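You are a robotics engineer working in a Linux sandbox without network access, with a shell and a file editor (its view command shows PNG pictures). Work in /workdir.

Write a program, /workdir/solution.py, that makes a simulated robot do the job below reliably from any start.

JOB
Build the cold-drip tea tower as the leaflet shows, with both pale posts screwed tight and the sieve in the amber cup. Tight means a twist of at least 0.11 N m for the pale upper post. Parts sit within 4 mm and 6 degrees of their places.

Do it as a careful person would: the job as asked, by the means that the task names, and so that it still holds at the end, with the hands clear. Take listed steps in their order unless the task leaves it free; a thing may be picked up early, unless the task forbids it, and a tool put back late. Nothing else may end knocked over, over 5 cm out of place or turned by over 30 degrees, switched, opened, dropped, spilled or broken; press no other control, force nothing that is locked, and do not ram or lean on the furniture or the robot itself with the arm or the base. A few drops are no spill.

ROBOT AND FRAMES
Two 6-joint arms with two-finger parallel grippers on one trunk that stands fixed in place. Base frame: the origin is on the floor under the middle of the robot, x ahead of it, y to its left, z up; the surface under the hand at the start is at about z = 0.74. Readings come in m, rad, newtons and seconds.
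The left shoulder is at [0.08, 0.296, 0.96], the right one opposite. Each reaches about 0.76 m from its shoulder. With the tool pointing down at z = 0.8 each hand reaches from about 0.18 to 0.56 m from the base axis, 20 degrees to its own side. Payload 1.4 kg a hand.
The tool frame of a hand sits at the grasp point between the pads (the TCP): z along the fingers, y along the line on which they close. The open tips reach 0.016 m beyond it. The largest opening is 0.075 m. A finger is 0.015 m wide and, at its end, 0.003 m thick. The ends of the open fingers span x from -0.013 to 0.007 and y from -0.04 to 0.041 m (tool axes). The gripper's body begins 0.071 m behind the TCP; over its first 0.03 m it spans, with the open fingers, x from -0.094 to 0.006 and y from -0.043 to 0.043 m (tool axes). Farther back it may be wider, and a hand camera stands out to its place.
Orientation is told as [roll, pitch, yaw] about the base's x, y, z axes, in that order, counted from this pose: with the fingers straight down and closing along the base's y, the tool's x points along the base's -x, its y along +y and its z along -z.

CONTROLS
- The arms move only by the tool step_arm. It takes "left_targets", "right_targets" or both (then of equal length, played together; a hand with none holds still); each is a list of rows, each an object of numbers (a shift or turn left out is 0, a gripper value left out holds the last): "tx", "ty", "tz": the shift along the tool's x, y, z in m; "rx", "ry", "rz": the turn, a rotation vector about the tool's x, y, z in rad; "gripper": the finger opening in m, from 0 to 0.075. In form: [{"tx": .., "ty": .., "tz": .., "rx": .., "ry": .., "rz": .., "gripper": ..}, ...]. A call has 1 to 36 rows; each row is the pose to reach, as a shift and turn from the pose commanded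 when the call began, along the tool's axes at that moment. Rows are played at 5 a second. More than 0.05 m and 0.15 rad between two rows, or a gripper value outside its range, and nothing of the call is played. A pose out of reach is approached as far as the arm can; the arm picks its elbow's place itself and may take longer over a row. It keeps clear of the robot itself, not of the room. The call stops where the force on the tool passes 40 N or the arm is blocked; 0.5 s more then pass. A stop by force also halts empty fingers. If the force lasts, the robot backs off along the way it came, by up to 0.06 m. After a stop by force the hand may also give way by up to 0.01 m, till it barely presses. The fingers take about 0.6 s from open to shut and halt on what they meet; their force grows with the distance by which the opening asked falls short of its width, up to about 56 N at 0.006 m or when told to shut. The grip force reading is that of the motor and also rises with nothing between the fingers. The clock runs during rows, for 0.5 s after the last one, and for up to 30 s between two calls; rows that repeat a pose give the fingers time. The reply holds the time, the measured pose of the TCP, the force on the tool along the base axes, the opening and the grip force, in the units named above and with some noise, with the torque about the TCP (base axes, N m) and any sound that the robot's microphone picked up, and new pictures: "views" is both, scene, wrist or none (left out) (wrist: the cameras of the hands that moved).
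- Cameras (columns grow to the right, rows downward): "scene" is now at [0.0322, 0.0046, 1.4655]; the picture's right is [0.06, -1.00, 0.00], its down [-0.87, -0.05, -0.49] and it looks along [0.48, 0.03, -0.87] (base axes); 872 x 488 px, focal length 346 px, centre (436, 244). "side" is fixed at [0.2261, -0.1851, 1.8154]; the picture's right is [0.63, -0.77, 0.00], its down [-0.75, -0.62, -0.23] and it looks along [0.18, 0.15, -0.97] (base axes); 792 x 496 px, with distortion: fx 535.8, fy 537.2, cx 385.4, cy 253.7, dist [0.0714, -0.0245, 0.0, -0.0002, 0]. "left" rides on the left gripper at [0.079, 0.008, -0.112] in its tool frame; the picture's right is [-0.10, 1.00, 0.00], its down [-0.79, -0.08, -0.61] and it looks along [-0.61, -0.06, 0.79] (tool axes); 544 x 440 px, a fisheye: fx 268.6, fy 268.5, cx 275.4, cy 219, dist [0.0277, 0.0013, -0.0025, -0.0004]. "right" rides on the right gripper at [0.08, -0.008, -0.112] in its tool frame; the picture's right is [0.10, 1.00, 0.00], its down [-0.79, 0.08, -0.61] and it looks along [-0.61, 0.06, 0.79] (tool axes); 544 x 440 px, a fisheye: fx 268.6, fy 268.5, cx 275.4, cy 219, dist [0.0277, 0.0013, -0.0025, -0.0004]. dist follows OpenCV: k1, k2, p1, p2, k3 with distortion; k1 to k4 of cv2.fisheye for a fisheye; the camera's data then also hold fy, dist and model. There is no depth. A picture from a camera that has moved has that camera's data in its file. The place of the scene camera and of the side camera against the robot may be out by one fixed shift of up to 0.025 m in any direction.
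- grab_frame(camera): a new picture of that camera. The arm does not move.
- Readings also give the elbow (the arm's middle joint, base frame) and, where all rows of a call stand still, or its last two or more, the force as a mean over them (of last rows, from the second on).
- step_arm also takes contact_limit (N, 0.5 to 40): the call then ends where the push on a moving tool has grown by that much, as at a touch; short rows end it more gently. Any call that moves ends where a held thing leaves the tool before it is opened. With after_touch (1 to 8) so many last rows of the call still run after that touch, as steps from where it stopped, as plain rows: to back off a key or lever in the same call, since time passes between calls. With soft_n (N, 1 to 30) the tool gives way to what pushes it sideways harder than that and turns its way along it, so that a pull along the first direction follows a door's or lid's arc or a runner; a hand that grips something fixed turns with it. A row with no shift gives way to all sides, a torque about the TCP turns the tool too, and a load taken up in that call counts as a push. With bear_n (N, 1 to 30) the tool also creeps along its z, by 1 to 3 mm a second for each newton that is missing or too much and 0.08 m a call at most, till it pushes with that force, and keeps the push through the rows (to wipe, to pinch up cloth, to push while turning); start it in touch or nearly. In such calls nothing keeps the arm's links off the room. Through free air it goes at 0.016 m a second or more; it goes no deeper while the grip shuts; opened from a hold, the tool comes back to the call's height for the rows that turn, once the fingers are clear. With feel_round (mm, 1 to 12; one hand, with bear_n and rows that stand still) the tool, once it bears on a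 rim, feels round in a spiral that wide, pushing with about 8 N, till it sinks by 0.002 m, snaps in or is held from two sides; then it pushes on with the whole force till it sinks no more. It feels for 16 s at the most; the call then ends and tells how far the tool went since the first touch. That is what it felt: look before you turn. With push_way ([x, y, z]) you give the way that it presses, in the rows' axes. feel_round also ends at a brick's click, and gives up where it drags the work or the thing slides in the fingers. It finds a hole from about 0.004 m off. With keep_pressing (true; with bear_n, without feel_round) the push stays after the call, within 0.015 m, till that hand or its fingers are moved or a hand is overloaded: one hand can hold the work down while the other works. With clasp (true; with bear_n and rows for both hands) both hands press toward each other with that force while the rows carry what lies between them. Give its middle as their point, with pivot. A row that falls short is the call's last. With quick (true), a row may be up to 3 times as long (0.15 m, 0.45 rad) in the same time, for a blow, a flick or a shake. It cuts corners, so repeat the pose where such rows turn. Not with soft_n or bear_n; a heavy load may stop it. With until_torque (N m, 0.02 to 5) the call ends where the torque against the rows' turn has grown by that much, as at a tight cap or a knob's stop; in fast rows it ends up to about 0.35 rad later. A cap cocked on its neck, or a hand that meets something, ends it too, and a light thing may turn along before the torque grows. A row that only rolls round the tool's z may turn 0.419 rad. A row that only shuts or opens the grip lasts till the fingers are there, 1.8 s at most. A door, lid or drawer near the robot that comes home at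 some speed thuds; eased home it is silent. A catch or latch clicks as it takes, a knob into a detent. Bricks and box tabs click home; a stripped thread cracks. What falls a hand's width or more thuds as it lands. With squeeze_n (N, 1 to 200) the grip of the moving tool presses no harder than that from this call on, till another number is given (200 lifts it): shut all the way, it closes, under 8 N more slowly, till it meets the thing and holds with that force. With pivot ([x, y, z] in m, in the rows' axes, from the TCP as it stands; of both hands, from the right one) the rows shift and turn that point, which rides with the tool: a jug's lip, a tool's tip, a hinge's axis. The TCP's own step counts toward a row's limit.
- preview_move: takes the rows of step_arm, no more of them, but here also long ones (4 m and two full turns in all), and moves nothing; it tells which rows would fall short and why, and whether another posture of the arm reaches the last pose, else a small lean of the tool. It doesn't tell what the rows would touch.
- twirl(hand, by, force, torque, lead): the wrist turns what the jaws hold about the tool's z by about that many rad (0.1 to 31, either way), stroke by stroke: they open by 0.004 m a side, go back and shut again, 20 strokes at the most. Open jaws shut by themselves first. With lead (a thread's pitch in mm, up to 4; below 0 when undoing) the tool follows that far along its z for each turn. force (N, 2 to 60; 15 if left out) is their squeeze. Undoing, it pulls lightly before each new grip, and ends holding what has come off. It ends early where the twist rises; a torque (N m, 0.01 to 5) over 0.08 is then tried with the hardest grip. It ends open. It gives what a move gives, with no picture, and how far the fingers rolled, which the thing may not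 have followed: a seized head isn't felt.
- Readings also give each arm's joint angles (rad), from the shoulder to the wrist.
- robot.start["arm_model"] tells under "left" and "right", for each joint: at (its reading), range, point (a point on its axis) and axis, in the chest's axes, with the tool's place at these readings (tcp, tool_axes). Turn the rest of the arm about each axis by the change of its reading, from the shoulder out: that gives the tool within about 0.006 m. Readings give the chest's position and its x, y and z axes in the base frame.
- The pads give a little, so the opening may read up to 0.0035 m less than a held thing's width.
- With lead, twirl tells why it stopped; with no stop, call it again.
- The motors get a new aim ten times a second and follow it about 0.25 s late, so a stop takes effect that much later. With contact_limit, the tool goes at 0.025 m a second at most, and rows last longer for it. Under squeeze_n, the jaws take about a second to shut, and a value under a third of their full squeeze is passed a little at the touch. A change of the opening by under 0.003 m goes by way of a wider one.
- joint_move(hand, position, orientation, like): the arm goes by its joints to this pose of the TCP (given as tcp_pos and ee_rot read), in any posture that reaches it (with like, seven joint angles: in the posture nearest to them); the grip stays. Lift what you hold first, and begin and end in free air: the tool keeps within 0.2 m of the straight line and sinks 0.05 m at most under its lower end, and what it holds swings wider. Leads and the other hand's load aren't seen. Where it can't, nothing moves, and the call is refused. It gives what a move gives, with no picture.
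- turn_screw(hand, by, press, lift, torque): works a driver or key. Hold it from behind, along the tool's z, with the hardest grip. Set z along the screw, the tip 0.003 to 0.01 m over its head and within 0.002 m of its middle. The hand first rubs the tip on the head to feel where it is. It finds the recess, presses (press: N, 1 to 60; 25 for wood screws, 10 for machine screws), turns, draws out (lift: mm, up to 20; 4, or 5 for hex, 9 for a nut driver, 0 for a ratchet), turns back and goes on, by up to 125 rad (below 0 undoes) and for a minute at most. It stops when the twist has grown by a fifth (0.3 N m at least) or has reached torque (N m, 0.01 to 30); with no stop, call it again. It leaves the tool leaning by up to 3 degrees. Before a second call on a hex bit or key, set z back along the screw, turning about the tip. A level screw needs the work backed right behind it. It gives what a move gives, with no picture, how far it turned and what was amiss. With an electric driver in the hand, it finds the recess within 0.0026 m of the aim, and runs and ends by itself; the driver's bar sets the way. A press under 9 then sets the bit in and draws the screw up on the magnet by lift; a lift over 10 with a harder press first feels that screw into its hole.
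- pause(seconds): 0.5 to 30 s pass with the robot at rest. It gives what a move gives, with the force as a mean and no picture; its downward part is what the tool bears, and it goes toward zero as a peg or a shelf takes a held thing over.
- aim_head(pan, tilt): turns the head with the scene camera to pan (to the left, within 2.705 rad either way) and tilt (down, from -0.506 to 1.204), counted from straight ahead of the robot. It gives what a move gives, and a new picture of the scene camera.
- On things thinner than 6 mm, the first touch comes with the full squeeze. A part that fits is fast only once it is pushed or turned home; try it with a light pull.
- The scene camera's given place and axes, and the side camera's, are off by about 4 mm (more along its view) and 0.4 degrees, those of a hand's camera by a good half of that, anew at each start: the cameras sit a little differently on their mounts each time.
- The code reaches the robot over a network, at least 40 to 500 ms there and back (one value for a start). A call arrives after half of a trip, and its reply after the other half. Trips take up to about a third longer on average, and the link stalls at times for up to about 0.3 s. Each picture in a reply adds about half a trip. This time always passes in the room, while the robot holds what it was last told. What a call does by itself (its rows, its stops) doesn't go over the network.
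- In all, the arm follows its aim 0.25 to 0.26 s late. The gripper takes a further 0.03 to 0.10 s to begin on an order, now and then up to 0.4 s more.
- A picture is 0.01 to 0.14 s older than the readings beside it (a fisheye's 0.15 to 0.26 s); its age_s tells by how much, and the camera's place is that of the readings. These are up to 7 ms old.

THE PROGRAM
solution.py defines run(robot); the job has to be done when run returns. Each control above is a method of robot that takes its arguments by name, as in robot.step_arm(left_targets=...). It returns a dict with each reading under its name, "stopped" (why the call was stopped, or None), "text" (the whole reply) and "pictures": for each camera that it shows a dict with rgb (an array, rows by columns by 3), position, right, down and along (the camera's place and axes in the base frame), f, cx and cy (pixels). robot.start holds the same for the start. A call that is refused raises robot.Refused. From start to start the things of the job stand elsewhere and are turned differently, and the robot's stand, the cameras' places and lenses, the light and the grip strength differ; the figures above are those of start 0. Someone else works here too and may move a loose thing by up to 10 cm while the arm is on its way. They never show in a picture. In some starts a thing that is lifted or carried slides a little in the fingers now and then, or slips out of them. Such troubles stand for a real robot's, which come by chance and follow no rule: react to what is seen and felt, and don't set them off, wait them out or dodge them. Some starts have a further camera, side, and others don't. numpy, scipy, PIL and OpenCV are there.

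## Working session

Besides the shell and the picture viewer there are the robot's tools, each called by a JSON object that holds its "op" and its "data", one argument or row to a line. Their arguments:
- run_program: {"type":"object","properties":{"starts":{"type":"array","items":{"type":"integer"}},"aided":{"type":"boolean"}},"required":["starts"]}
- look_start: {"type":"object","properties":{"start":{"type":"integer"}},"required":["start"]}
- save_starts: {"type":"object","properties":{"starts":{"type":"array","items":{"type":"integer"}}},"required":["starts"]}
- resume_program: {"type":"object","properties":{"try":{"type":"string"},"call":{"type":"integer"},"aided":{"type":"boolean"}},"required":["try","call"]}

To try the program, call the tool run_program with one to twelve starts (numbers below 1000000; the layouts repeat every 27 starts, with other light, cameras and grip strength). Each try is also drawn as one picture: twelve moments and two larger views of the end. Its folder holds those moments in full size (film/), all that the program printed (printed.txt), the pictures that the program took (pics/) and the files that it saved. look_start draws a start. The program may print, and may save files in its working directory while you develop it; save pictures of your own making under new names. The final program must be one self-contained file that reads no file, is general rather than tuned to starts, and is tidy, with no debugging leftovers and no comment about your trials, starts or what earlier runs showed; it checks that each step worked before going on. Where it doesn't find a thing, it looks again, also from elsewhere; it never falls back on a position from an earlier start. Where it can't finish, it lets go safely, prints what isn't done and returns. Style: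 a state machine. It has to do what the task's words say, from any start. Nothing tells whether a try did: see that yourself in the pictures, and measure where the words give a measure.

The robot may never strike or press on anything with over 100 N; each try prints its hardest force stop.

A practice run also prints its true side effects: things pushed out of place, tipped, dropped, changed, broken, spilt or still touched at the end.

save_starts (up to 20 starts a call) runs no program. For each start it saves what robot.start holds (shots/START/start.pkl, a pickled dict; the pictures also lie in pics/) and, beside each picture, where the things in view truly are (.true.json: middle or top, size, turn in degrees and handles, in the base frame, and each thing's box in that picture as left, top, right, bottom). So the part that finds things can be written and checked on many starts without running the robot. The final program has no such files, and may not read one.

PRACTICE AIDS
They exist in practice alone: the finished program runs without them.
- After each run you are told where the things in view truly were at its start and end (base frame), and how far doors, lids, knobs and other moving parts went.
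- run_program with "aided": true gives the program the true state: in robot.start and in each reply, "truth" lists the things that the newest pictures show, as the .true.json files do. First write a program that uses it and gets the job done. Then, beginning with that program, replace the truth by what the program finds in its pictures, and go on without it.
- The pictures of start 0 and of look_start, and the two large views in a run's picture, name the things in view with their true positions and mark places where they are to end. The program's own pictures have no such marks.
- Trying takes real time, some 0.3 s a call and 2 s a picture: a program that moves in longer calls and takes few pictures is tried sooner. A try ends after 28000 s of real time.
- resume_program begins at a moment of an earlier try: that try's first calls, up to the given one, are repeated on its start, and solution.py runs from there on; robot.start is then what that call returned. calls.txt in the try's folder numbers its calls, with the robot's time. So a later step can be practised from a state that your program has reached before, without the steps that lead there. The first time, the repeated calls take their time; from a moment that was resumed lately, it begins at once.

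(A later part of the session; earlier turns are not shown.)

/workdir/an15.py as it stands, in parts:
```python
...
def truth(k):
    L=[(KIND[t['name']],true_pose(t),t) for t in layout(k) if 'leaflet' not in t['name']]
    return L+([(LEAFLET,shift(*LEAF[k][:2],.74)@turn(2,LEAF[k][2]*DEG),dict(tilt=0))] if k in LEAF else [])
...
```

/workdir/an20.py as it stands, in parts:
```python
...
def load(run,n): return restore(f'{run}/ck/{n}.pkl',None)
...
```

```bash
cd /workdir; ls runs/028_start512; grep -v -E " (low|approach|short|in hand|feed|again|above|held) " runs/028_start512/log.txt | cut -c1-170 | awk '/INJECT drop amber/{f=1} f' | head -150
```

```text
calls.txt
ck
film
film.png
log.txt
ov
pics
printed.txt
solution.py
truth.pkl
c447 p136 t864 INJECT drop amber cup [0.438 0.049 0.919]
c448 p136 t867 TROUBLE Trouble('the amber cup slipped')
c448 p136 t867 STATE RECOVER amber cup
c451 p136 t872 STATE SURVEY amber cup
c455 p136 t874 find amber cup 0.45 False False
c455 p139 t874 doubted (amber cup) cpu 288
c461 p139 t900 find amber cup 0.45 False False
c461 p142 t900 doubted (amber cup) cpu 304
c467 p142 t926 find amber cup 0.45 False False
c467 p145 t926 doubted (amber cup) cpu 317
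c472 p145 t947 find amber cup 0.45 False False
c472 p148 t947 doubted (amber cup) cpu 331
c477 p148 t966 find amber cup 0.45 False False
c477 p151 t966 doubted (amber cup) cpu 341
c482 p151 t983 find amber cup 0.563 False ([0.441 0.119 0.770] 0.0215)
c482 p154 t983 doubted (amber cup) cpu 351
c487 p154 t1001 find amber cup 0.45 False False
c487 p157 t1001 doubted (amber cup) cpu 365
c492 p157 t1023 find amber cup 0.553 False ([0.440 0.119 0.770] 0.0409)
c492 p160 t1023 doubted (amber cup) cpu 374
c492 p160 t1023 STATE CHOOSE amber cup
c494 p161 t1035 plan left -0.734 52 0.053 False
c494 p161 t1035 STATE TAKE amber cup
c499 p163 t1045 TROUBLE Trouble('not where it was: amber cup')
c499 p163 t1045 STATE RECOVER amber cup
c500 p163 t1049 STATE SURVEY amber cup
c504 p163 t1051 find amber cup 0.45 False False
c504 p166 t1051 doubted (amber cup) cpu 389
c510 p166 t1071 find amber cup 0.557 False ([0.440 0.119 0.770] 0.0505)
c510 p169 t1071 doubted (amber cup) cpu 405
c515 p169 t1095 find amber cup 0.45 False False
c515 p172 t1095 doubted (amber cup) cpu 419
c521 p172 t1117 find amber cup 0.45 False False
c521 p175 t1117 doubted (amber cup) cpu 429
c526 p175 t1135 find amber cup 0.459 False ([0.441 0.119 0.770] 1.72)
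c526 p178 t1135 doubted (amber cup) cpu 437
c531 p178 t1149 find amber cup 0.574 False ([0.441 0.118 0.770] 2.38)
c531 p181 t1149 doubted (amber cup) cpu 446
c536 p181 t1164 find amber cup 0.572 False ([0.441 0.119 0.770] 1.54)
c536 p184 t1164 doubted (amber cup) cpu 455
c541 p184 t1179 find amber cup 0.578 False ([0.441 0.119 0.770] 2.35)
c541 p187 t1179 doubted (amber cup) cpu 464
c541 p187 t1179 STATE CHOOSE amber cup
c543 p188 t1191 plan right -0.596 57 0.053 False
c543 p188 t1191 STATE TAKE amber cup
c551 p191 t1208 TROUBLE Trouble('not where it was: amber cup')
c551 p191 t1208 STATE RECOVER amber cup
c552 p191 t1212 STATE SURVEY amber cup
c556 p191 t1213 find amber cup 0.45 False False
c556 p194 t1213 doubted (amber cup) cpu 482
c562 p194 t1242 find amber cup 0.45 False False
c562 p197 t1242 doubted (amber cup) cpu 497
c568 p197 t1269 find amber cup 0.45 False False
c568 p200 t1269 doubted (amber cup) cpu 508
c573 p200 t1286 find amber cup 0.508 False ([0.441 0.118 0.769] 2.84)
c573 p203 t1286 doubted (amber cup) cpu 520
c578 p203 t1304 find amber cup 0.45 False False
c578 p206 t1304 doubted (amber cup) cpu 534
c583 p206 t1324 find amber cup 0.45 False False
c583 p209 t1324 doubted (amber cup) cpu 545
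c588 p209 t1343 find amber cup 0.582 False ([0.441 0.118 0.769] 3.02)
c588 p212 t1343 doubted (amber cup) cpu 553
c593 p212 t1358 find amber cup 0.576 False ([0.441 0.118 0.769] 2.76)
c593 p215 t1358 doubted (amber cup) cpu 561
c593 p215 t1358 STATE CHOOSE amber cup
c595 p216 t1368 plan right -0.649 52 0.053 False
c595 p216 t1368 STATE TAKE amber cup
c603 p219 t1384 TROUBLE Trouble('the amber cup does not show')
c603 p219 t1384 STATE RECOVER amber cup
c604 p219 t1388 STATE SURVEY amber cup
c608 p219 t1390 find amber cup 0.45 False False
c608 p222 t1390 doubted (amber cup) cpu 578
c614 p222 t1416 find amber cup 0.45 False False
c614 p225 t1416 doubted (amber cup) cpu 593
c620 p225 t1438 find amber cup 0.499 False ([0.441 0.118 0.769] 2.89)
c620 p228 t1438 doubted (amber cup) cpu 605
c625 p228 t1456 find amber cup 0.45 False False
c625 p231 t1456 doubted (amber cup) cpu 619
c630 p231 t1477 find amber cup 0.51 False ([0.441 0.118 0.769] 2.64)
c630 p234 t1477 doubted (amber cup) cpu 632
c635 p234 t1496 find amber cup 0.505 False ([0.441 0.118 0.769] 2.83)
c635 p237 t1496 doubted (amber cup) cpu 644
c635 p237 t1496 STATE CHOOSE amber cup
c637 p238 t1511 plan right -0.574 57 0.053 False
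c637 p238 t1511 STATE TAKE amber cup
c645 p241 t1526 TROUBLE Trouble('the amber cup does not show')
c645 p241 t1526 STATE RECOVER amber cup
c646 p241 t1530 STATE SURVEY amber cup
c650 p241 t1531 find amber cup 0.45 False False
c650 p244 t1531 doubted (amber cup) cpu 659
c656 p244 t1560 find amber cup 0.45 False False
c656 p247 t1560 doubted (amber cup) cpu 675
c662 p247 t1584 find amber cup 0.45 False False
c662 p250 t1584 doubted (amber cup) cpu 688
c667 p250 t1605 find amber cup 0.45 False False
c667 p253 t1605 doubted (amber cup) cpu 699
c672 p253 t1621 find amber cup 0.494 False ([0.452 0.123 0.750] 3.94)
c672 p256 t1621 doubted (amber cup) cpu 707
c677 p256 t1635 find amber cup 0.45 False False
c677 p259 t1635 doubted (amber cup) cpu 717
c682 p259 t1652 find amber cup 0.549 False ([0.452 0.122 0.748] 2.9)
c682 p262 t1652 doubted (amber cup) cpu 726
c687 p262 t1667 find amber cup 0.576 False ([0.441 0.118 0.769] 2.8)
c687 p265 t1667 doubted (amber cup) cpu 734
c687 p265 t1667 STATE CHOOSE amber cup
c689 p266 t1678 plan left -0.574 52 0.053 False
c689 p266 t1678 STATE TAKE amber cup
c697 p269 t1692 TROUBLE Trouble('the amber cup does not show')
c697 p269 t1692 STATE RECOVER amber cup
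c698 p269 t1696 STATE SURVEY amber cup
c702 p269 t1698 find amber cup 0.45 False False
c702 p272 t1698 doubted (amber cup) cpu 751
c708 p272 t1720 find amber cup 0.509 False ([0.450 0.121 0.752] 5.35)
c708 p275 t1720 doubted (amber cup) cpu 769
c713 p275 t1744 find amber cup 0.45 False False
c713 p278 t1744 doubted (amber cup) cpu 786
c719 p278 t1771 find amber cup 0.569 False ([0.441 0.118 0.769] 2.33)
c719 p281 t1771 doubted (amber cup) cpu 798
c724 p281 t1789 find amber cup 0.513 False ([0.452 0.121 0.749] 2.78)
c724 p284 t1789 doubted (amber cup) cpu 812
c729 p284 t1809 find amber cup 0.505 False ([0.450 0.120 0.753] 3.69)
c729 p287 t1809 doubted (amber cup) cpu 825
c734 p287 t1830 find amber cup 0.579 False ([0.441 0.118 0.769] 3.06)
c734 p290 t1830 doubted (amber cup) cpu 832
c739 p290 t1844 find amber cup 0.58 False ([0.441 0.118 0.769] 3.05)
c739 p293 t1844 doubted (amber cup) cpu 840
c739 p293 t1844 STATE CHOOSE amber cup
c741 p294 t1855 plan left -0.402 45 0.053 False
c741 p294 t1855 STATE TAKE amber cup
c749 p297 t1870 TROUBLE Trouble('the amber cup does not show')
c749 p297 t1870 STATE RECOVER amber cup
c750 p297 t1874 STATE SURVEY amber cup
c754 p297 t1876 find amber cup 0.45 False False
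c754 p300 t1876 doubted (amber cup) cpu 856
c760 p300 t1898 find amber cup 0.639 True ([0.451 0.121 0.753] 4.57)
c760 p303 t1898 doubted () cpu 866
c760 p303 t1898 STATE CHOOSE amber cup
c762 p304 t1911 plan right -0.629 52 0.053 False
c762 p304 t1911 STATE TAKE amber cup
c771 p307 t1933 TROUBLE Trouble('the amber cup does not show')
c771 p307 t1933 STATE RECOVER amber cup
c772 p307 t1938 STATE SURVEY amber cup
c776 p307 t1939 find amber cup 0.45 False False
c776 p310 t1939 doubted (amber cup) cpu 885
c782 p310 t1967 find amber cup 0.45 False False
c782 p313 t1967 doubted (amber cup) cpu 903
c788 p313 t1994 find amber cup 0.552 False ([0.450 0.120 0.753] 2.84)
c788 p316 t1994 doubted (amber cup) cpu 916
c793 p316 t2012 find amber cup 0.45 False False
c793 p319 t2012 doubted (amber cup) cpu 934
```

```bash
cd /workdir; cat fake.py; cat lie.py; cat devrun.py | head -60; cat ov.py
```

```text
# kinematic stand-in for the robot with perfect perception, to catch errors and test the planner offline
import os; os.environ['OMP_NUM_THREADS']=os.environ['OPENBLAS_NUM_THREADS']='1'
from devkit import *
import devkit,g_skills
from leaflets import LEAF
class Fake:
    class Refused(Exception): pass
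    def __init__(s,k):
        s.start=pickle.load(open(f'/workdir/shots/{k}/start.pkl','rb')); s.start.pop('truth',0); s.r={a:b for a,b in s.start.items()}; s.T={h:pose(Rotation.from_euler('xyz',s.r[h+'_ee_rot']).as_matrix()@DOWN,s.r[h+'_tcp_pos']) for h in SIDE}; s.turned=0
    def step_arm(s,**kw):
        stopped=None
        for h in SIDE:
            prev=np.eye(4)
            for row in kw.get(h+'_targets',[]):
                D=twist(np.array([row[k] for k in ROW_KEYS])); d=between(prev,D); prev=D; s.r['time_s']+=.2
                assert norm(d[:3])<.05 and norm(d[3:])<.15,d
                if 'gripper' in row: s.r[h+'_finger_gap']=row['gripper'] or (.021 if 'until_torque' in kw else STATE['job'].plan.width)
                if 'until_torque' in kw:
                    s.turned+=norm(d[3:])
                    if s.turned>3.4*2*np.pi: stopped='torque'; break
            s.T[h]=s.T[h]@prev; s.r[h+'_tcp_pos']=s.T[h][:3,3]; s.r[h+'_ee_rot']=Rotation.from_matrix(s.T[h][:3,:3]@DOWN).as_euler('xyz')
        if 'contact_limit' in kw: s.turned=0
        s.r['time_s']+=.8
        return dict(s.r,stopped=stopped)
    def pause(s,**kw): s.r['time_s']+=.8; return dict(s.r)
    joint_move=aim_head=pause
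    def grab_frame(s,camera): return dict(pictures={camera:s.start['pictures'][camera]})
class V:
    def __init__(s,p,c): s.camera=c
WRIST={8:[(.1,1,-1.7),(2.7,.9,-5)],10:[(1.8,0,.9),(2.9,.5,3.2)],15:[(1.5,1.9,.9),(-3.1,-2.4,-2.6)],20:[(1.7,2.9,-1.2),(5,.4,-2.6)],23:[(-4.4,1.9,-2.2),(-4.9,.8,.4)],26:[(3.4,.3,-.7),(1.1,1.2,.5)],
 0:[(1,-1,1.7),(1.6,1.9,2)],1:[(1,-.5,-1.7),(2.9,-.4,-1.3)],7:[(4,-.4,4.5),(.9,-2.7,1.9)],13:[(1.8,0,2.1),(-.3,-.9,.9)],14:[(0,3.9,-1.1),(-4.7,1.4,-.4)],18:[(-2.6,.9,1.2),(-4.2,1.5,5.3)]}
def main(k,change=None):
    os.makedirs(f'/workdir/tmp/f_start{k}',exist_ok=True); os.chdir(f'/workdir/tmp/f_start{k}'); open('log.txt','w'); t0=time.process_time()
    f=Fake(k%27); rec=instrument(f); devkit.checkpoint=lambda j:0
    for m in (g_skills,h_states,sys.modules['f_motion']): m.View=V
    Scene.observe=lambda self,views,things,covers=None:{(t,v):Fit(0,0,0,.8,0,1,0,0) for t in things for v in views}
    def search(self):
        if not self.built['plinth'].known():
            ref=aided_scene(f.start,k); P=[(t.shape,t.world()) for t in ref.things]
            for t in self.doubted:
                i=[s is t.shape for s,_ in P].index(True); t.put(P.pop(i)[1],spread(1,1,1,1))
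                if t.shape is LEAFLET and k%27 in LEAF: t.put(shift(*LEAF[k%27][:2],.74)@turn(2,LEAF[k%27][2]*DEG),spread(1,.1,.1,.5))
            self.scene.wall=max([.66]+[t.world()[1,3]+.15 for t in self.loose()])
            if change: change(self)
        self.doubted.clear()
    Skills.search=search
    job=STATE['job']=Job(rec); out=io.StringIO(); b=job.scene.belief
    for i,h in enumerate(job.hands):
        o=np.r_[0,0,0,WRIST[k%27][i]]*DEG if k in WRIST else np.random.default_rng(2*k+i).normal(size=6).clip(-1.8,1.8)*Hand.OFFSET*[0,0,0,1,1,1]*(k>26)
        b.mean[h.offset]=o; b.mean[h.stand]=b.cov[h.stand,h.offset]@np.linalg.solve(b.cov[h.offset,h.offset],o)
    with contextlib.redirect_stdout(out): job.run()
    L=open('log.txt').read().split('\n')
    print(k,'left',len(job.todo),'t%.0f cpu%.0f'%(f.r['time_s'],time.process_time()-t0),' '.join('%s%s%s'%(w[4][0],w[5][:4],'*'*(w[-1]=='True')) for w in map(str.split,L) if w[3:4]==['plan']),[' '.join(w[4:8]) for w in map(str.split,L) if w[3:4]==['screw']],[l[l.index('TROUBLE')+16:][:60] for l in L if 'TROUBLE' in l][:4],flush=True)
if __name__=='__main__':
    for k in sys.argv[1:]: main(int(k))
# planner feasibility for parts that lie anyhow: python3 lie.py NAME tiltindex n
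import os; os.environ['OMP_NUM_THREADS']=os.environ['OPENBLAS_NUM_THREADS']='1'
from devkit import *
name,ti,n=sys.argv[1],int(sys.argv[2]),int(sys.argv[3]); rng=np.random.default_rng(1); out=[]; ims=[]
def top(sc,part):
    g=np.stack(np.meshgrid(np.arange(.8,.1,-.002),np.arange(.6,-.4,-.002),indexing='ij'),-1); im=np.zeros(g.shape[:2]+(3,),np.uint8)
    for z in (.744,.7495,.755,.762,.78,.82):
        P=np.dstack([g,np.full(g.shape[:2],z)]).reshape(-1,3)
        for t in sc.placed():
            m=(t.shape.distance(apply(inv(t.world()),P))<0).reshape(g.shape[:2]); im[m]=(255,0,0) if t is part else int(60+min(195,(z-.744)*4000))
    for h in sc.hands.values(): cv2.circle(im,(int((.6-shoulder(h.side)[1])/.002),345),5,(0,255,0),-1)
    u=apply(part.world(),np.array([[0,0,part.shape.high[2]]]))[0]; cv2.circle(im,(int((.6-u[1])/.002),int((.8-u[0])/.002)),3,(255,255,0),-1)
    return im
runs=sorted(glob.glob('runs/02[67]_start*'))
for i in range(n):
    run=runs[i%len(runs)]; L=[l for l in open(run+'/log.txt') if 'STATE TAKE '+name in l]
    j=restore(run[5:]+'/ck/'+L[0].split()[0][1:]+'.pkl',None); part=j.plan.part; shape=part.shape; sc=j.scene
    a,b=middle(shape,part.world()),j.built['plinth'].world()[:3,3]
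    for _ in range(999):
        p=a+(b-a)*rng.uniform(0,.8)+rng.normal(0,.03,3); T=resting(shape,np.array([[p[0],p[1],rng.uniform(-3.14,3.14),ti]]))[0]
        pts=apply(T,shape.spheres[:,:3]); on=[t for t in sc.placed() if t.shape is BOARD and (t.shape.distance(apply(inv(t.world()),pts*[1,1,0]+[0,0,.744]))<0).all()]
        if on: T=shift(z=.008)@T; pts=apply(T,shape.spheres[:,:3])
        if p[0]>.2 and all((t.shape.distance(apply(inv(t.world()),pts))-shape.spheres[:,3]).min()>-.002 for t in sc.placed() if t is not part): break
    part.put(T,spread(1,1,1,1)); j.glance=lambda:0; res='X'; t0=time.process_time()
    for f in (0,3):
        j.failures=f
        try: j.choose(); res=('d' if j.stopover is None else 's')+'%.1f'%j.plan.rating+'!'*(f>0); break
        except Trouble as e: pass
    if res=='X': res+='(%.2f,%.2f,%s)'%(p[0],p[1],max(take_option(sc,h,part,T).ratings.max() for h in j.hands)>-99)
    out.append(res)
    if res[0]=='X' and len(sys.argv)>4: ims.append(top(sc,part))
print(name,shape.tilts[ti]/DEG,' '.join(out),'cpu %.0f'%time.process_time())
if ims: tile(ims,4)
# development run support (aided start, recording)
from dev import *
from f_motion import *
import glob,os
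cv2.setNumThreads(1)
KIND={'tower plinth':PLINTH,'post board':BOARD,'glassware board':BOARD,'dark lower post':DARK_POST,'pale upper post':PALE_POST,'wooden yoke':YOKE,'glass beaker':BEAKER,'amber brewing cup':CUP,'steel sieve':SIEVE,'blue water flask':FLASK,'wooden flask lid':LID,'tower leaflet':LEAFLET}
def true_pose(t):
    if t['tilt']>20 and 'flask' in t['name'] and 'lid' not in t['name']: return shift(*t['centre'])@turn(2,FLASK_POSES.get(tuple(t['centre']),t['yaw'])*DEG)@turn(1,t['tilt']*DEG)@shift(z=-.0365)
    return shift(*t['centre'][:2],t['foot_top_z'][0])@turn(2,t['yaw']*DEG)
FLASK_POSES={(.575,-.144,.771):61}
def layout(k):
    tr={}
    for f in glob.glob(f'/workdir/shots/{k%27}/pics/*.true.json'):
        for t in json.load(open(f))['things']: tr[t['name'],tuple(t['centre'])]=t
    return list(tr.values())
def aided_scene(start,k,loose=1.0):
    sc=Scene(start); L=layout(k)
    if not any('leaflet' in t['name'] for t in L):
        b=[t for t in L if t['name']=='glassware board'][0]; L.append(dict(name='tower leaflet',centre=[b['centre'][0]+.31,b['centre'][1]+.07,0],foot_top_z=[.74],yaw=-90,tilt=0))
    for t in sorted(L,key=lambda t:list(KIND).index(t['name'])):
        s=KIND[t['name']]
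        b=sc.add(s.name,s).put(true_pose(t),spread(.5,.2,.05,.5) if s is PLINTH else spread(loose,.3,.1,loose))
        if s is BOARD:
            c=RACK if 'post' in t['name'] else STAND; sc.add(c.name,c).put(b.world(),spread(0,0,0,0),b)
    return sc
def named(sc,*names): return [t for n in names for t in sc.placed() if t.name==n]
class Rec:
    """robot proxy that records replies and pictures"""
    def __init__(s,robot): s.robot=robot; s.start=robot.start; s.Refused=robot.Refused; s.log=[]; s.shots=[]; s.r=robot.start; s.tag=''
    def __getattr__(s,name):
        def f(**kw):
            r=getattr(s.robot,name)(**kw); lite={k:v for k,v in r.items() if k not in('pictures','truth','text')}
            if name=='grab_frame': s.shots.append(dict(cam=kw['camera'],tag=s.tag,pic=r['pictures'][kw['camera']],r=s.r,n=len(s.log),truth=r.get('truth')))
            else: s.r=lite
            s.log.append((name,kw,lite)); return r
        return f
    def save(s): pickle.dump(dict(shots=s.shots,log=s.log,start=s.start),open('data.pkl','wb'))
def start_no(): return int(os.getcwd().split('start')[-1])
# usage: ov.py run cols scale n[:l,t,w,h] ...   (crop in overlay pixels)
from dev import *
ims=[]
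for a in sys.argv[4:]:
    n,*c=a.split(':')
    for k in (range(*map(int,n.split('-'))) if '-' in n else [int(n)]):
        im=cv2.imread(f'runs/{sys.argv[1]}/ov/{k}.jpg')[...,::-1]
        if c: l,t,w,h=map(int,c[0].split(',')); im=im[t:t+h,l:l+w]
        im=cv2.resize(im,None,fx=float(sys.argv[3]),fy=float(sys.argv[3]),interpolation=cv2.INTER_AREA); cv2.putText(im,str(k),(3,im.shape[0]-5),0,.5,(255,255,0),1); ims.append(im)
tile(ims,int(sys.argv[2]))
```

```bash
cd /workdir; python3 - <<'E'
import pickle,numpy as np
T=pickle.load(open('runs/028_start512/truth.pkl','rb'))
last=None
for n,name,c,t,y in T:
    if 'amber' in name and n>440:
        k=(tuple(np.round(c,3)),t)
        if k!=last: print(n,c,t,y)
        last=k
E
python3 ov.py 028_start512 2 0.6 241 240 ; grep -E "TRUTH" runs/028_start509/log.txt | cut -c1-120 | head -20; grep -E "INJECT|TROUBLE" runs/028_start509/log.txt | cut -c1-120 | head -30
```

```text
441 [ 0.539 -0.023  0.77 ] 0 -89.0
443 [ 0.54  -0.023  0.77 ] 0 -88.0
444 [ 0.537 -0.021  0.797] 1 -88.0
445 [ 0.537 -0.021  0.798] 1 -88.0
447 [0.451 0.124 0.77 ] 180 150.0
919 [0.452 0.124 0.77 ] 180 150.0
920 [0.449 0.125 0.801] 179 150.0
922 [0.45  0.125 0.801] 179 150.0
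923 [0.257 0.052 0.934] 179 153.0
924 [0.257 0.052 0.933] 179 153.0
925 [0.257 0.052 0.932] 179 153.0
928 [0.256 0.053 0.918] 179 153.0
929 [0.257 0.053 0.919] 179 153.0
932 [0.258 0.054 0.915] 179 153.0
933 [0.259 0.053 0.914] 179 153.0
934 [0.258 0.053 0.912] 179 153.0
935 [0.258 0.053 0.91 ] 179 153.0
936 [0.259 0.053 0.908] 179 153.0
937 [0.259 0.053 0.906] 179 153.0
938 [0.258 0.053 0.901] 179 153.0
939 [0.258 0.053 0.896] 179 153.0
940 [0.259 0.053 0.892] 179 153.0
941 [0.258 0.052 0.888] 180 153.0
945 [0.255 0.052 0.888] 180 153.0
1045 [0.255 0.057 0.888] 178 152.0
1050 [0.255 0.052 0.888] 180 152.0
1052 [0.255 0.051 0.888] 179 153.0
1054 [0.255 0.052 0.888] 180 153.0
1056 [0.255 0.051 0.888] 180 153.0
1057 [0.255 0.052 0.888] 180 153.0
1059 [0.255 0.051 0.888] 180 153.0
1061 [0.255 0.052 0.888] 180 153.0
1065 [0.256 0.055 0.888] 179 153.0
1066 [0.255 0.055 0.888] 179 153.0
1068 [0.255 0.054 0.888] 179 153.0
1069 [0.255 0.058 0.888] 178 152.0
1070 [0.255 0.057 0.888] 178 152.0
1073 [0.255 0.059 0.888] 177 152.0
1074 [0.255 0.053 0.888] 180 152.0
1075 [0.255 0.052 0.888] 180 152.0
1078 [0.255 0.053 0.888] 180 152.0
1080 [0.255 0.052 0.888] 180 152.0
1088 [0.258 0.057 0.889] 178 153.0
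1089 [0.257 0.057 0.889] 178 153.0
1090 [0.257 0.057 0.888] 178 153.0
1092 [0.256 0.058 0.888] 178 152.0
1094 [0.256 0.057 0.888] 178 152.0
1097 [0.256 0.053 0.888] 180 152.0
1098 [0.256 0.052 0.888] 180 152.0
1100 [0.256 0.052 0.888] 179 152.0
1101 [0.256 0.052 0.888] 180 152.0
1111 [0.257 0.055 0.888] 179 152.0
1115 [0.256 0.054 0.888] 179 152.0
1120 [0.256 0.052 0.888] 179 152.0
1121 [0.256 0.051 0.888] 179 152.0
1124 [0.256 0.052 0.888] 179 152.0
1125 [0.256 0.051 0.888] 179 152.0
1134 [0.257 0.054 0.888] 179 152.0
1136 [0.256 0.053 0.888] 179 152.0
1138 [0.256 0.052 0.888] 180 152.0
1143 [0.256 0.053 0.888] 180 152.0
1147 [0.256 0.054 0.888] 179 152.0
1148 [0.256 0.052 0.888] 180 152.0
1149 [0.256 0.052 0.888] 179 152.0
1150 [0.256 0.051 0.888] 179 152.0
1158 [0.256 0.051 0.888] 180 152.0
1163 [0.256 0.053 0.888] 179 152.0
1164 [0.257 0.053 0.888] 179 152.0
1165 [0.256 0.053 0.888] 179 152.0
1167 [0.257 0.053 0.888] 180 152.0
1203 [0.258 0.053 0.888] 180 152.0
1204 [0.257 0.053 0.888] 180 152.0
c28 p9 t66 TRUTH glass beaker [0.540 -0.202 0.777] off 236 tilt 0 yaw 39
c75 p27 t167 TRUTH glass beaker [0.484 -0.185 0.800] off 56.1 tilt 1 yaw 49
c111 p37 t226 TRUTH glass beaker [0.311 -0.046 0.789] off 131 tilt 1 yaw 151
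c124 p40 t239 TRUTH glass beaker [0.485 -0.023 0.055] off 735 tilt 88 yaw 86
c125 p40 t240 TRUTH glass beaker [0.539 0.064 0.027] off 106 tilt 90 yaw -115
c127 p41 t243 TRUTH glass beaker [0.571 0.132 0.027] off 75.2 tilt 90 yaw 65
c27 p9 t61 INJECT plinth 0.0762
c28 p9 t66 INJECT drop beaker [0.533 -0.155 0.836]
c29 p9 t69 TROUBLE Trouble('the beaker slipped')
c63 p22 t124 TROUBLE Trouble('the tower does not show')
c67 p23 t133 TROUBLE Trouble('not where it was: plinth')
c126 p41 t240 TROUBLE Trouble('not where it was: beaker')
c165 p63 t396 TROUBLE Trouble('not where it was: beaker')
c209 p87 t564 TROUBLE Trouble('not where it was: beaker')
c256 p112 t713 TROUBLE Trouble('the beaker does not show')
c303 p137 t874 TROUBLE Trouble('the beaker does not show')
c350 p162 t1030 TROUBLE Trouble('the beaker does not show')
c397 p187 t1188 TROUBLE Trouble('the beaker does not show')
c444 p212 t1342 TROUBLE Trouble('the beaker does not show')
c491 p237 t1483 TROUBLE Trouble('the beaker does not show')
c538 p262 t1620 TROUBLE Trouble('the beaker does not show')
c585 p287 t1773 TROUBLE Trouble('the beaker does not show')
```

View /workdir/tmp/m.png

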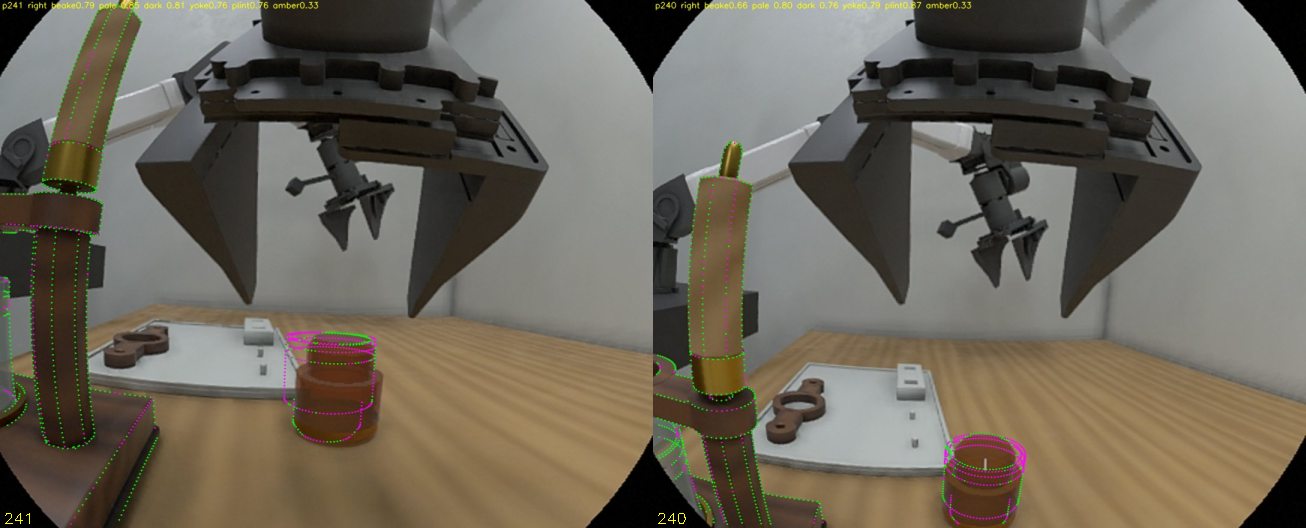

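```bash
cd /workdir; for s in 503 506; do echo == $s; grep -E "INJECT|TROUBLE|find|plan|TRUTH|held" runs/028_start$s/log.txt | cut -c1-130 | awk '/INJECT drop first dark/{f=1} f' | head -60; done
```

```text
== 503
c77 p26 t151 INJECT drop first dark post [0.392 0.183 0.962]
c78 p26 t152 TROUBLE Trouble('the dark post slipped')
c84 p26 t157 find dark post 0.7 True ([0.403 0.136 0.755] 93.9)
c86 p30 t171 plan left -0.409 45 0.021 False
c103 p35 t192 held 0.0202 [-1.0 0.1 -0.4 mm -0.4 0.5 -0.7 deg]
c132 p44 t230 plan left -inf 0 0.021 False
c132 p44 t230 TROUBLE Trouble('no grasp brings the second dark post to its place')
c138 p44 t236 find dark post 0.622 True ([0.400 0.136 0.760] 98.1)
c140 p48 t250 plan left -inf 0 0.021 False
c140 p48 t250 TROUBLE Trouble('no grasp brings the second dark post to its place')
c146 p48 t255 find dark post 0.623 True ([0.401 0.136 0.760] 98.1)
c148 p52 t269 plan right -2.42 55 0.021 True
c166 p57 t300 held 0.02 [0.0 -0.1 0.2 mm -0.1 -0.2 -0.1 deg]
c167 p57 t309 TRUTH dark lower post [0.544 -0.085 0.751] off 191 tilt 90 yaw -77
c167 p57 t309 TRUTH steel sieve [0.584 -0.218 0.765] off 14.3 tilt 0 yaw 53
c167 p57 t309 TRUTH blue water flask [0.558 -0.122 0.769] off 110 tilt 90 yaw -109
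c167 p57 t309 INJECT drop second dark post [0.463 -0.198 0.922]
c168 p57 t310 TROUBLE Trouble('the dark post slipped')
c174 p57 t315 find dark post 0.598 False ([0.422 0.069 0.800] 0.539)
c179 p60 t337 find dark post 0.553 True ([0.546 -0.084 0.750] 89.6)
c181 p64 t359 TROUBLE Trouble('not where it was: blue flask')
c187 p64 t364 find blue flask 0.55 True ([0.560 -0.121 0.768] 89.7)
c189 p68 t387 plan left -inf 0 0.021 False
c189 p68 t387 TROUBLE Trouble('no grasp brings the second dark post to its place')
c195 p68 t393 find dark post 0.633 True ([0.546 -0.084 0.750] 89.5)
c197 p72 t403 plan left -inf 0 0.021 False
c197 p72 t403 TROUBLE Trouble('no grasp brings the second dark post to its place')
c203 p72 t409 find dark post 0.628 True ([0.546 -0.084 0.750] 89.4)
c205 p76 t421 plan left -inf 0 0.021 False
c205 p76 t421 TROUBLE Trouble('no grasp brings the second dark post to its place')
c210 p76 t426 find dark post 0.634 True ([0.545 -0.085 0.750] 89.2)
c212 p80 t438 plan left -inf 0 0.021 False
c212 p80 t438 TROUBLE Trouble('no grasp brings the second dark post to its place')
c217 p80 t443 find dark post 0.628 True ([0.546 -0.084 0.750] 89.6)
c219 p84 t454 plan left -inf 0 0.021 False
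c219 p84 t454 TROUBLE Trouble('no grasp brings the second dark post to its place')
c224 p84 t459 find dark post 0.625 True ([0.546 -0.084 0.750] 89.6)
c226 p88 t471 plan left -inf 0 0.021 False
c226 p88 t471 TROUBLE Trouble('no grasp brings the second dark post to its place')
c231 p88 t475 find dark post 0.616 True ([0.545 -0.084 0.750] 89.6)
c233 p92 t496 plan left -inf 0 0.021 False
c233 p92 t496 TROUBLE Trouble('no grasp brings the second dark post to its place')
c238 p92 t501 find dark post 0.623 True ([0.545 -0.085 0.750] 89.6)
c240 p96 t512 plan left -inf 0 0.021 False
c240 p96 t512 TROUBLE Trouble('no grasp brings the second dark post to its place')
c245 p96 t517 find dark post 0.634 True ([0.545 -0.085 0.750] 89.6)
c247 p100 t528 plan left -inf 0 0.021 False
c247 p100 t528 TROUBLE Trouble('no grasp brings the second dark post to its place')
c252 p100 t533 find dark post 0.626 True ([0.545 -0.085 0.750] 89.6)
c254 p104 t545 plan left -inf 0 0.021 False
c254 p104 t545 TROUBLE Trouble('no grasp brings the second dark post to its place')
== 506
c110 p38 t222 INJECT drop first dark post [0.574 0.365 1.000]
c111 p38 t224 TROUBLE Trouble('the dark post slipped')
c117 p38 t228 find dark post 0.491 False ([0.738 0.387 0.747] 91.3)
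c122 p41 t248 find dark post 0.634 True ([0.737 0.385 0.750] 90)
c124 p45 t258 plan left -0.519 60 0.021 False
c142 p50 t282 held 0.0202 [-0.8 -0.1 0.8 mm -2.0 1.0 -0.2 deg]
c169 p59 t322 plan left -inf 0 0.021 False
c169 p59 t322 TROUBLE Trouble('no grasp brings the second dark post to its place')
c175 p59 t328 find dark post 0.782 True ([0.569 -0.056 0.809] 0.27)
c177 p63 t340 plan left -inf 0 0.021 False
c177 p63 t340 TROUBLE Trouble('no grasp brings the second dark post to its place')
c183 p63 t346 find dark post 0.521 False ([0.747 0.401 0.747] 90.4)
c188 p66 t369 find dark post 0.727 True ([0.736 0.387 0.749] 90)
c190 p70 t380 plan left -inf 0 0.021 False
c190 p70 t380 TROUBLE Trouble('no grasp brings the second dark post to its place')
c195 p70 t385 find dark post 0.73 True ([0.736 0.387 0.749] 89.9)
c197 p74 t398 plan left -inf 0 0.021 False
c197 p74 t398 TROUBLE Trouble('no grasp brings the second dark post to its place')
c202 p74 t403 find dark post 0.714 True ([0.736 0.387 0.749] 89.8)
c204 p78 t415 plan left -inf 0 0.021 False
c204 p78 t415 TROUBLE Trouble('no grasp brings the second dark post to its place')
c209 p78 t420 find dark post 0.719 True ([0.736 0.387 0.749] 89.7)
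c211 p82 t431 plan left -inf 0 0.021 False
c211 p82 t431 TROUBLE Trouble('no grasp brings the second dark post to its place')
c216 p82 t436 find dark post 0.726 True ([0.736 0.386 0.749] 89.8)
c218 p86 t447 plan left -inf 0 0.021 False
c218 p86 t447 TROUBLE Trouble('no grasp brings the second dark post to its place')
c223 p86 t452 find dark post 0.717 True ([0.736 0.387 0.749] 90)
c225 p90 t464 plan left -inf 0 0.021 False
c225 p90 t464 TROUBLE Trouble('no grasp brings the second dark post to its place')
c230 p90 t469 find dark post 0.713 True ([0.736 0.387 0.749] 89.9)
c232 p94 t481 plan left -inf 0 0.021 False
c232 p94 t481 TROUBLE Trouble('no grasp brings the second dark post to its place')
c237 p94 t485 find dark post 0.692 True ([0.736 0.387 0.749] 89.9)
c239 p98 t497 plan left -inf 0 0.021 False
c239 p98 t497 TROUBLE Trouble('no grasp brings the second dark post to its place')
c244 p98 t502 find dark post 0.71 True ([0.736 0.387 0.749] 90)
c246 p102 t514 plan left -inf 0 0.021 False
c246 p102 t514 TROUBLE Trouble('no grasp brings the second dark post to its place')
c251 p102 t518 find dark post 0.7 True ([0.736 0.387 0.749] 89.9)
c253 p106 t530 plan left -inf 0 0.021 False
c253 p106 t530 TROUBLE Trouble('no grasp brings the second dark post to its place')
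c258 p106 t534 find dark post 0.714 True ([0.736 0.387 0.749] 90)
c260 p110 t545 plan left -inf 0 0.021 False
c260 p110 t545 TROUBLE Trouble('no grasp brings the second dark post to its place')
c265 p110 t550 find dark post 0.696 True ([0.736 0.387 0.749] 90)
c267 p114 t561 plan left -inf 0 0.021 False
c267 p114 t561 TROUBLE Trouble('no grasp brings the second dark post to its place')
```

```bash
cd /workdir; grep -B6 -A14 "slipped" runs/027_start432/log.txt | grep -v -E " (low|approach|short|in hand|again) " | cut -c1-190; python3 - <<'E'
import re,glob
for f in sorted(glob.glob('runs/02[567]_start*/log.txt')):
    L=open(f).read()
    print(f[5:18],len(re.findall('TROUBLE',L)),[m[:50] for m in re.findall(r"TROUBLE Trouble\((.*)",L)], re.findall(r't(\d+) END cpu (\S+)',L))
E
```

```text
c174 p57 t335 held 0.058 [0.1 0.2 -0.0 mm 0.0 0.2 -0.2 deg]
c174 p57 t335 STATE DELIVER lower yoke
c176 p57 t347 stop step_arm stopped in row 14 (left hand): the held thing left the tool; the commanded pose is now the measured one
c176 p57 t347 KEY heard thud
c176 p57 t347 KEY stopped in row 14 (left hand) the held thing left the tool; the commanded pose is now the measured one
c176 p57 t347 TROUBLE Trouble('the yoke slipped')
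c176 p57 t347 STATE RECOVER lower yoke
c178 p57 t351 STATE SURVEY lower yoke
c182 p57 t353 find yoke 0.832 True ([0.405 0.224 0.755] 1.31)
c182 p60 t353 doubted () cpu 164
c182 p60 t353 STATE CHOOSE lower yoke
c184 p61 t366 plan left -0.703 38 0.0595 False
c184 p61 t366 STATE TAKE lower yoke
c202 p66 t394 held 0.0585 [0.5 0.1 0.6 mm -0.3 -0.4 -0.0 deg]
c202 p66 t394 STATE DELIVER lower yoke
--
c738 p189 t1449 held 0.0573 [-0.1 0.1 -2.4 mm -0.2 -0.7 0.4 deg]
c738 p189 t1449 STATE DELIVER blue flask
c739 p189 t1453 stop step_arm stopped in row 8 (left hand): the held thing left the tool; the commanded pose is now the measured one
c739 p189 t1453 KEY stopped in row 8 (left hand) the held thing left the tool; the commanded pose is now the measured one
c739 p189 t1453 TROUBLE Trouble('the blue flask slipped')
c739 p189 t1453 STATE RECOVER blue flask
c741 p189 t1457 STATE SURVEY blue flask
c745 p189 t1458 find blue flask 0.551 True ([0.411 -0.040 0.771] 75.2)
c745 p192 t1458 doubted () cpu 290
c745 p192 t1458 STATE CHOOSE blue flask
c747 p193 t1478 plan left -0.512 61 0.0575 False
c747 p193 t1478 STATE TAKE blue flask
c765 p198 t1504 held 0.0574 [0.1 0.0 1.3 mm 0.1 -0.5 -0.1 deg]
c765 p198 t1504 STATE DELIVER blue flask
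025_start56/l 0 [] [('1381', '255')]
025_start57/l 0 [] [('1295', '268')]
025_start58/l 0 [] [('1192', '215')]
025_start59/l 0 [] [('1179', '203')]
025_start60/l 0 [] [('1342', '204')]
025_start63/l 0 [] [('1100', '188')]
026_start119/ 2 ["'not where it was: beaker')", "'the lid is not between the fingers')"] [('1299', '316')]
026_start147/ 1 ["'not where it was: amber cup')"] [('1426', '230')]
026_start178/ 1 ["'not where it was: yoke')"] [('1270', '254')]
026_start206/ 0 [] [('1120', '234')]
026_start235/ 0 [] [('1358', '222')]
026_start264/ 0 [] [('1410', '311')]
027_start319/ 0 [] [('1305', '265')]
027_start348/ 1 ["'not where it was: yoke')"] [('1162', '260')]
027_start376/ 0 [] [('1186', '269')]
027_start393/ 1 ["'the hand met something on its way to the blue fla"] [('1365', '280')]
027_start428/ 0 [] [('1345', '210')]
027_start432/ 4 ["'the yoke slipped')", "'the blue flask does not go in')", "'the blue flask slipped')", "'no grasp brings the lid to its place')"] [('1648', '327')]
```

```bash
cd /workdir; grep -E "slip|left the" runs/027_start432/calls.txt | head; sed -n 1,12p runs/027_start432/calls.txt | cut -c1-250; cat mod/a_geometry.py
```

```text
1 1.5 s aim_head
2 4.6 s step_arm
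3 7.0 s step_arm
4 8.3 s pause
5 8.6 s grab_frame
6 9.1 s grab_frame
7 9.5 s grab_frame
8 43.2 s step_arm
9 46.4 s step_arm
10 47.7 s pause
11 48.0 s grab_frame
12 48.5 s grab_frame
import collections
import contextlib
import enum
import functools
import itertools

import cv2
import numpy as np
from scipy.spatial.distance import cdist
from scipy.spatial.transform import Rotation

# ---------------------------------------------------------------- poses and kinematics

TABLE = 0.74
MM, DEG = 0.001, np.pi / 180
SIDE = {"left": 1.0, "right": -1.0}
DOWN = np.diag([-1.0, 1.0, -1.0])
UP = np.array([0.0, 0.0, 1.0])
UPPER_ARM, FOREARM, FOREARM_BEND = 0.264, np.hypot(0.245, 0.06), np.arctan2(0.06, 0.245)
JOINT_AXES = (2, 1, 1, 1, 0, 2)
JOINT_LOW = np.array([-1.9, -1.45, 0.25, -1.49, -1.49, -2.01])
JOINT_HIGH = np.array([1.9, 2.0, 2.95, 1.49, 1.49, 2.01])
RANDOM = np.random.default_rng(0)


def log(*words):
    pass


def norm(v):
    return np.sqrt((v * v).sum(-1))


def unit(v):
    v = np.asarray(v, float)
    return v / (norm(v)[..., None] + 1e-12)


def pose(R, p):
    R, p = np.asarray(R, float), np.asarray(p, float)
    T = np.zeros(np.broadcast_shapes(R.shape[:-2], p.shape[:-1]) + (4, 4))
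    T[..., :3, :3], T[..., :3, 3], T[..., 3, 3] = R, p, 1
    return T


def turn(axis, angle):
    """The pose that turns about a coordinate axis (0, 1 or 2)."""
    angle = np.asarray(angle, float)
    T = np.zeros(angle.shape + (4, 4))
    i, j = (axis + 1) % 3, (axis + 2) % 3
    T[..., axis, axis] = T[..., 3, 3] = 1
    T[..., i, i] = T[..., j, j] = np.cos(angle)
    T[..., j, i], T[..., i, j] = np.sin(angle), -np.sin(angle)
    return T


def shift(x=0.0, y=0.0, z=0.0):
    return pose(np.eye(3), np.stack(np.broadcast_arrays(x, y, z), -1))


def inv(T):
    Rt = np.swapaxes(T[..., :3, :3], -1, -2)
    return pose(Rt, -(Rt @ T[..., :3, 3:])[..., 0])


def apply(T, points):
    """Points (n, 3) under one pose or a stack of poses."""
    return points @ np.swapaxes(T[..., :3, :3], -1, -2) + T[..., None, :3, 3]


def twist(v):
    """The pose with shift v[:3] and rotation vector v[3:]."""
    return pose(Rotation.from_rotvec(v[..., 3:]).as_matrix(), v[..., :3])


def between(A, B):
    """Shift and rotation vector from pose A to pose B, in A's axes."""
    D = inv(A) @ B
    return np.concatenate([D[..., :3, 3], Rotation.from_matrix(D[..., :3, :3]).as_rotvec()], -1)


def nudge(T, v):
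    """T shifted by v[:3] and turned by v[3:] about its own origin, both in the outer axes."""
    return pose(twist(v)[..., :3, :3] @ T[:3, :3], T[:3, 3] + v[..., :3])


def adjoint(R, p):
    """Maps a twist given in axes R at point p to the outer axes and origin."""
    A = np.zeros((6, 6))
    A[:3, :3] = A[3:, 3:] = R
    A[:3, 3:] = np.cross(p, R.T).T
    return A


def lean(T):
    """The angle between a pose's z axis and the vertical."""
    return np.arccos(np.clip(T[..., 2, 2], -1, 1))


def heading(T):
    return np.arctan2(T[..., 1, 0], T[..., 0, 0])


def upright(T):
    return shift(*T[:3, 3]) @ turn(2, heading(T))


def wrap(angle, period=2 * np.pi):
    return (angle + period / 2) % period - period / 2


def tool_pose(point, azimuth=0.0, tilt=0.0, spin=0.0):
    """The tool at a point, leaning by tilt from straight down so that it points along azimuth."""
    return pose(np.eye(3), point) @ turn(2, azimuth) @ turn(1, -tilt) @ turn(2, spin) @ pose(DOWN, np.zeros(3))


def shoulder(side):
    return np.array([0.06, 0.3 * SIDE[side], 0.96])


def links(side, q, stand=0.0):
    """The frames of the six links and of the tool for joint angles q, with the shoulder shifted by stand."""
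    offsets = (shoulder(side) + stand, (0.02, 0, 0), (0, 0, UPPER_ARM), (0.245, 0, 0.06), (0, 0, -0.074), (0, 0, 0))
    angles = q - np.array([0, 0, np.pi / 2, np.pi / 2, 0, 0])
    T, frames = np.eye(4), []
    for k in range(6):
        T = T @ shift(*offsets[k]) @ turn(JOINT_AXES[k], angles[..., k])
        frames.append(T)
    return frames + [T @ pose(DOWN, (-0.044, 0, -0.1663))]


def jacobian(frames):
    """The tool's twist in the room by each joint's turn, from the frames of the links."""
    axes = np.array([frame[:3, axis] for frame, axis in zip(frames, JOINT_AXES)])
    return np.c_[np.cross([frame[:3, 3] for frame in frames[:6]], axes), axes].T


def joints(side, T, stand=0.0):
    """Joint angles for tool poses, with NaN where a pose is out of reach."""
    R = T[..., :3, :3]
    wrist = T[..., :3, 3] + R @ np.array([-0.044, 0, -0.1663]) - shoulder(side) - stand
    swing = np.arctan2(wrist[..., 1], wrist[..., 0])
    M = turn(2, -swing)[..., :3, :3] @ R @ DOWN
    pitch = np.arctan2(M[..., 0, 2], M[..., 2, 2])
    r = np.hypot(wrist[..., 0], wrist[..., 1]) + 0.074 * np.sin(pitch) - 0.02
    z = wrist[..., 2] + 0.074 * np.cos(pitch)
    c = (r * r + z * z - UPPER_ARM ** 2 - FOREARM ** 2) / (2 * UPPER_ARM * FOREARM)
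    bend = np.arccos(np.where(abs(c) <= 1, c, np.nan))
    lift = np.arctan2(r, z) - np.arctan2(FOREARM * np.sin(bend), UPPER_ARM + FOREARM * np.cos(bend))
    elbow = bend + FOREARM_BEND
    return np.stack([swing, lift, elbow, pitch - lift - elbow + np.pi, -np.arcsin(np.clip(M[..., 1, 2], -1, 1)),
                     np.arctan2(M[..., 1, 0], M[..., 1, 1])], -1)


def joint_room(q):
    """The least angle left to a joint's end or to the stretched elbow; negative out of reach."""
    room = np.minimum((q - JOINT_LOW).min(-1), (JOINT_HIGH - q).min(-1))
    return np.nan_to_num(np.minimum(room, 0.5 * (q[..., 2] - FOREARM_BEND - 0.2)), nan=-1.0)
```

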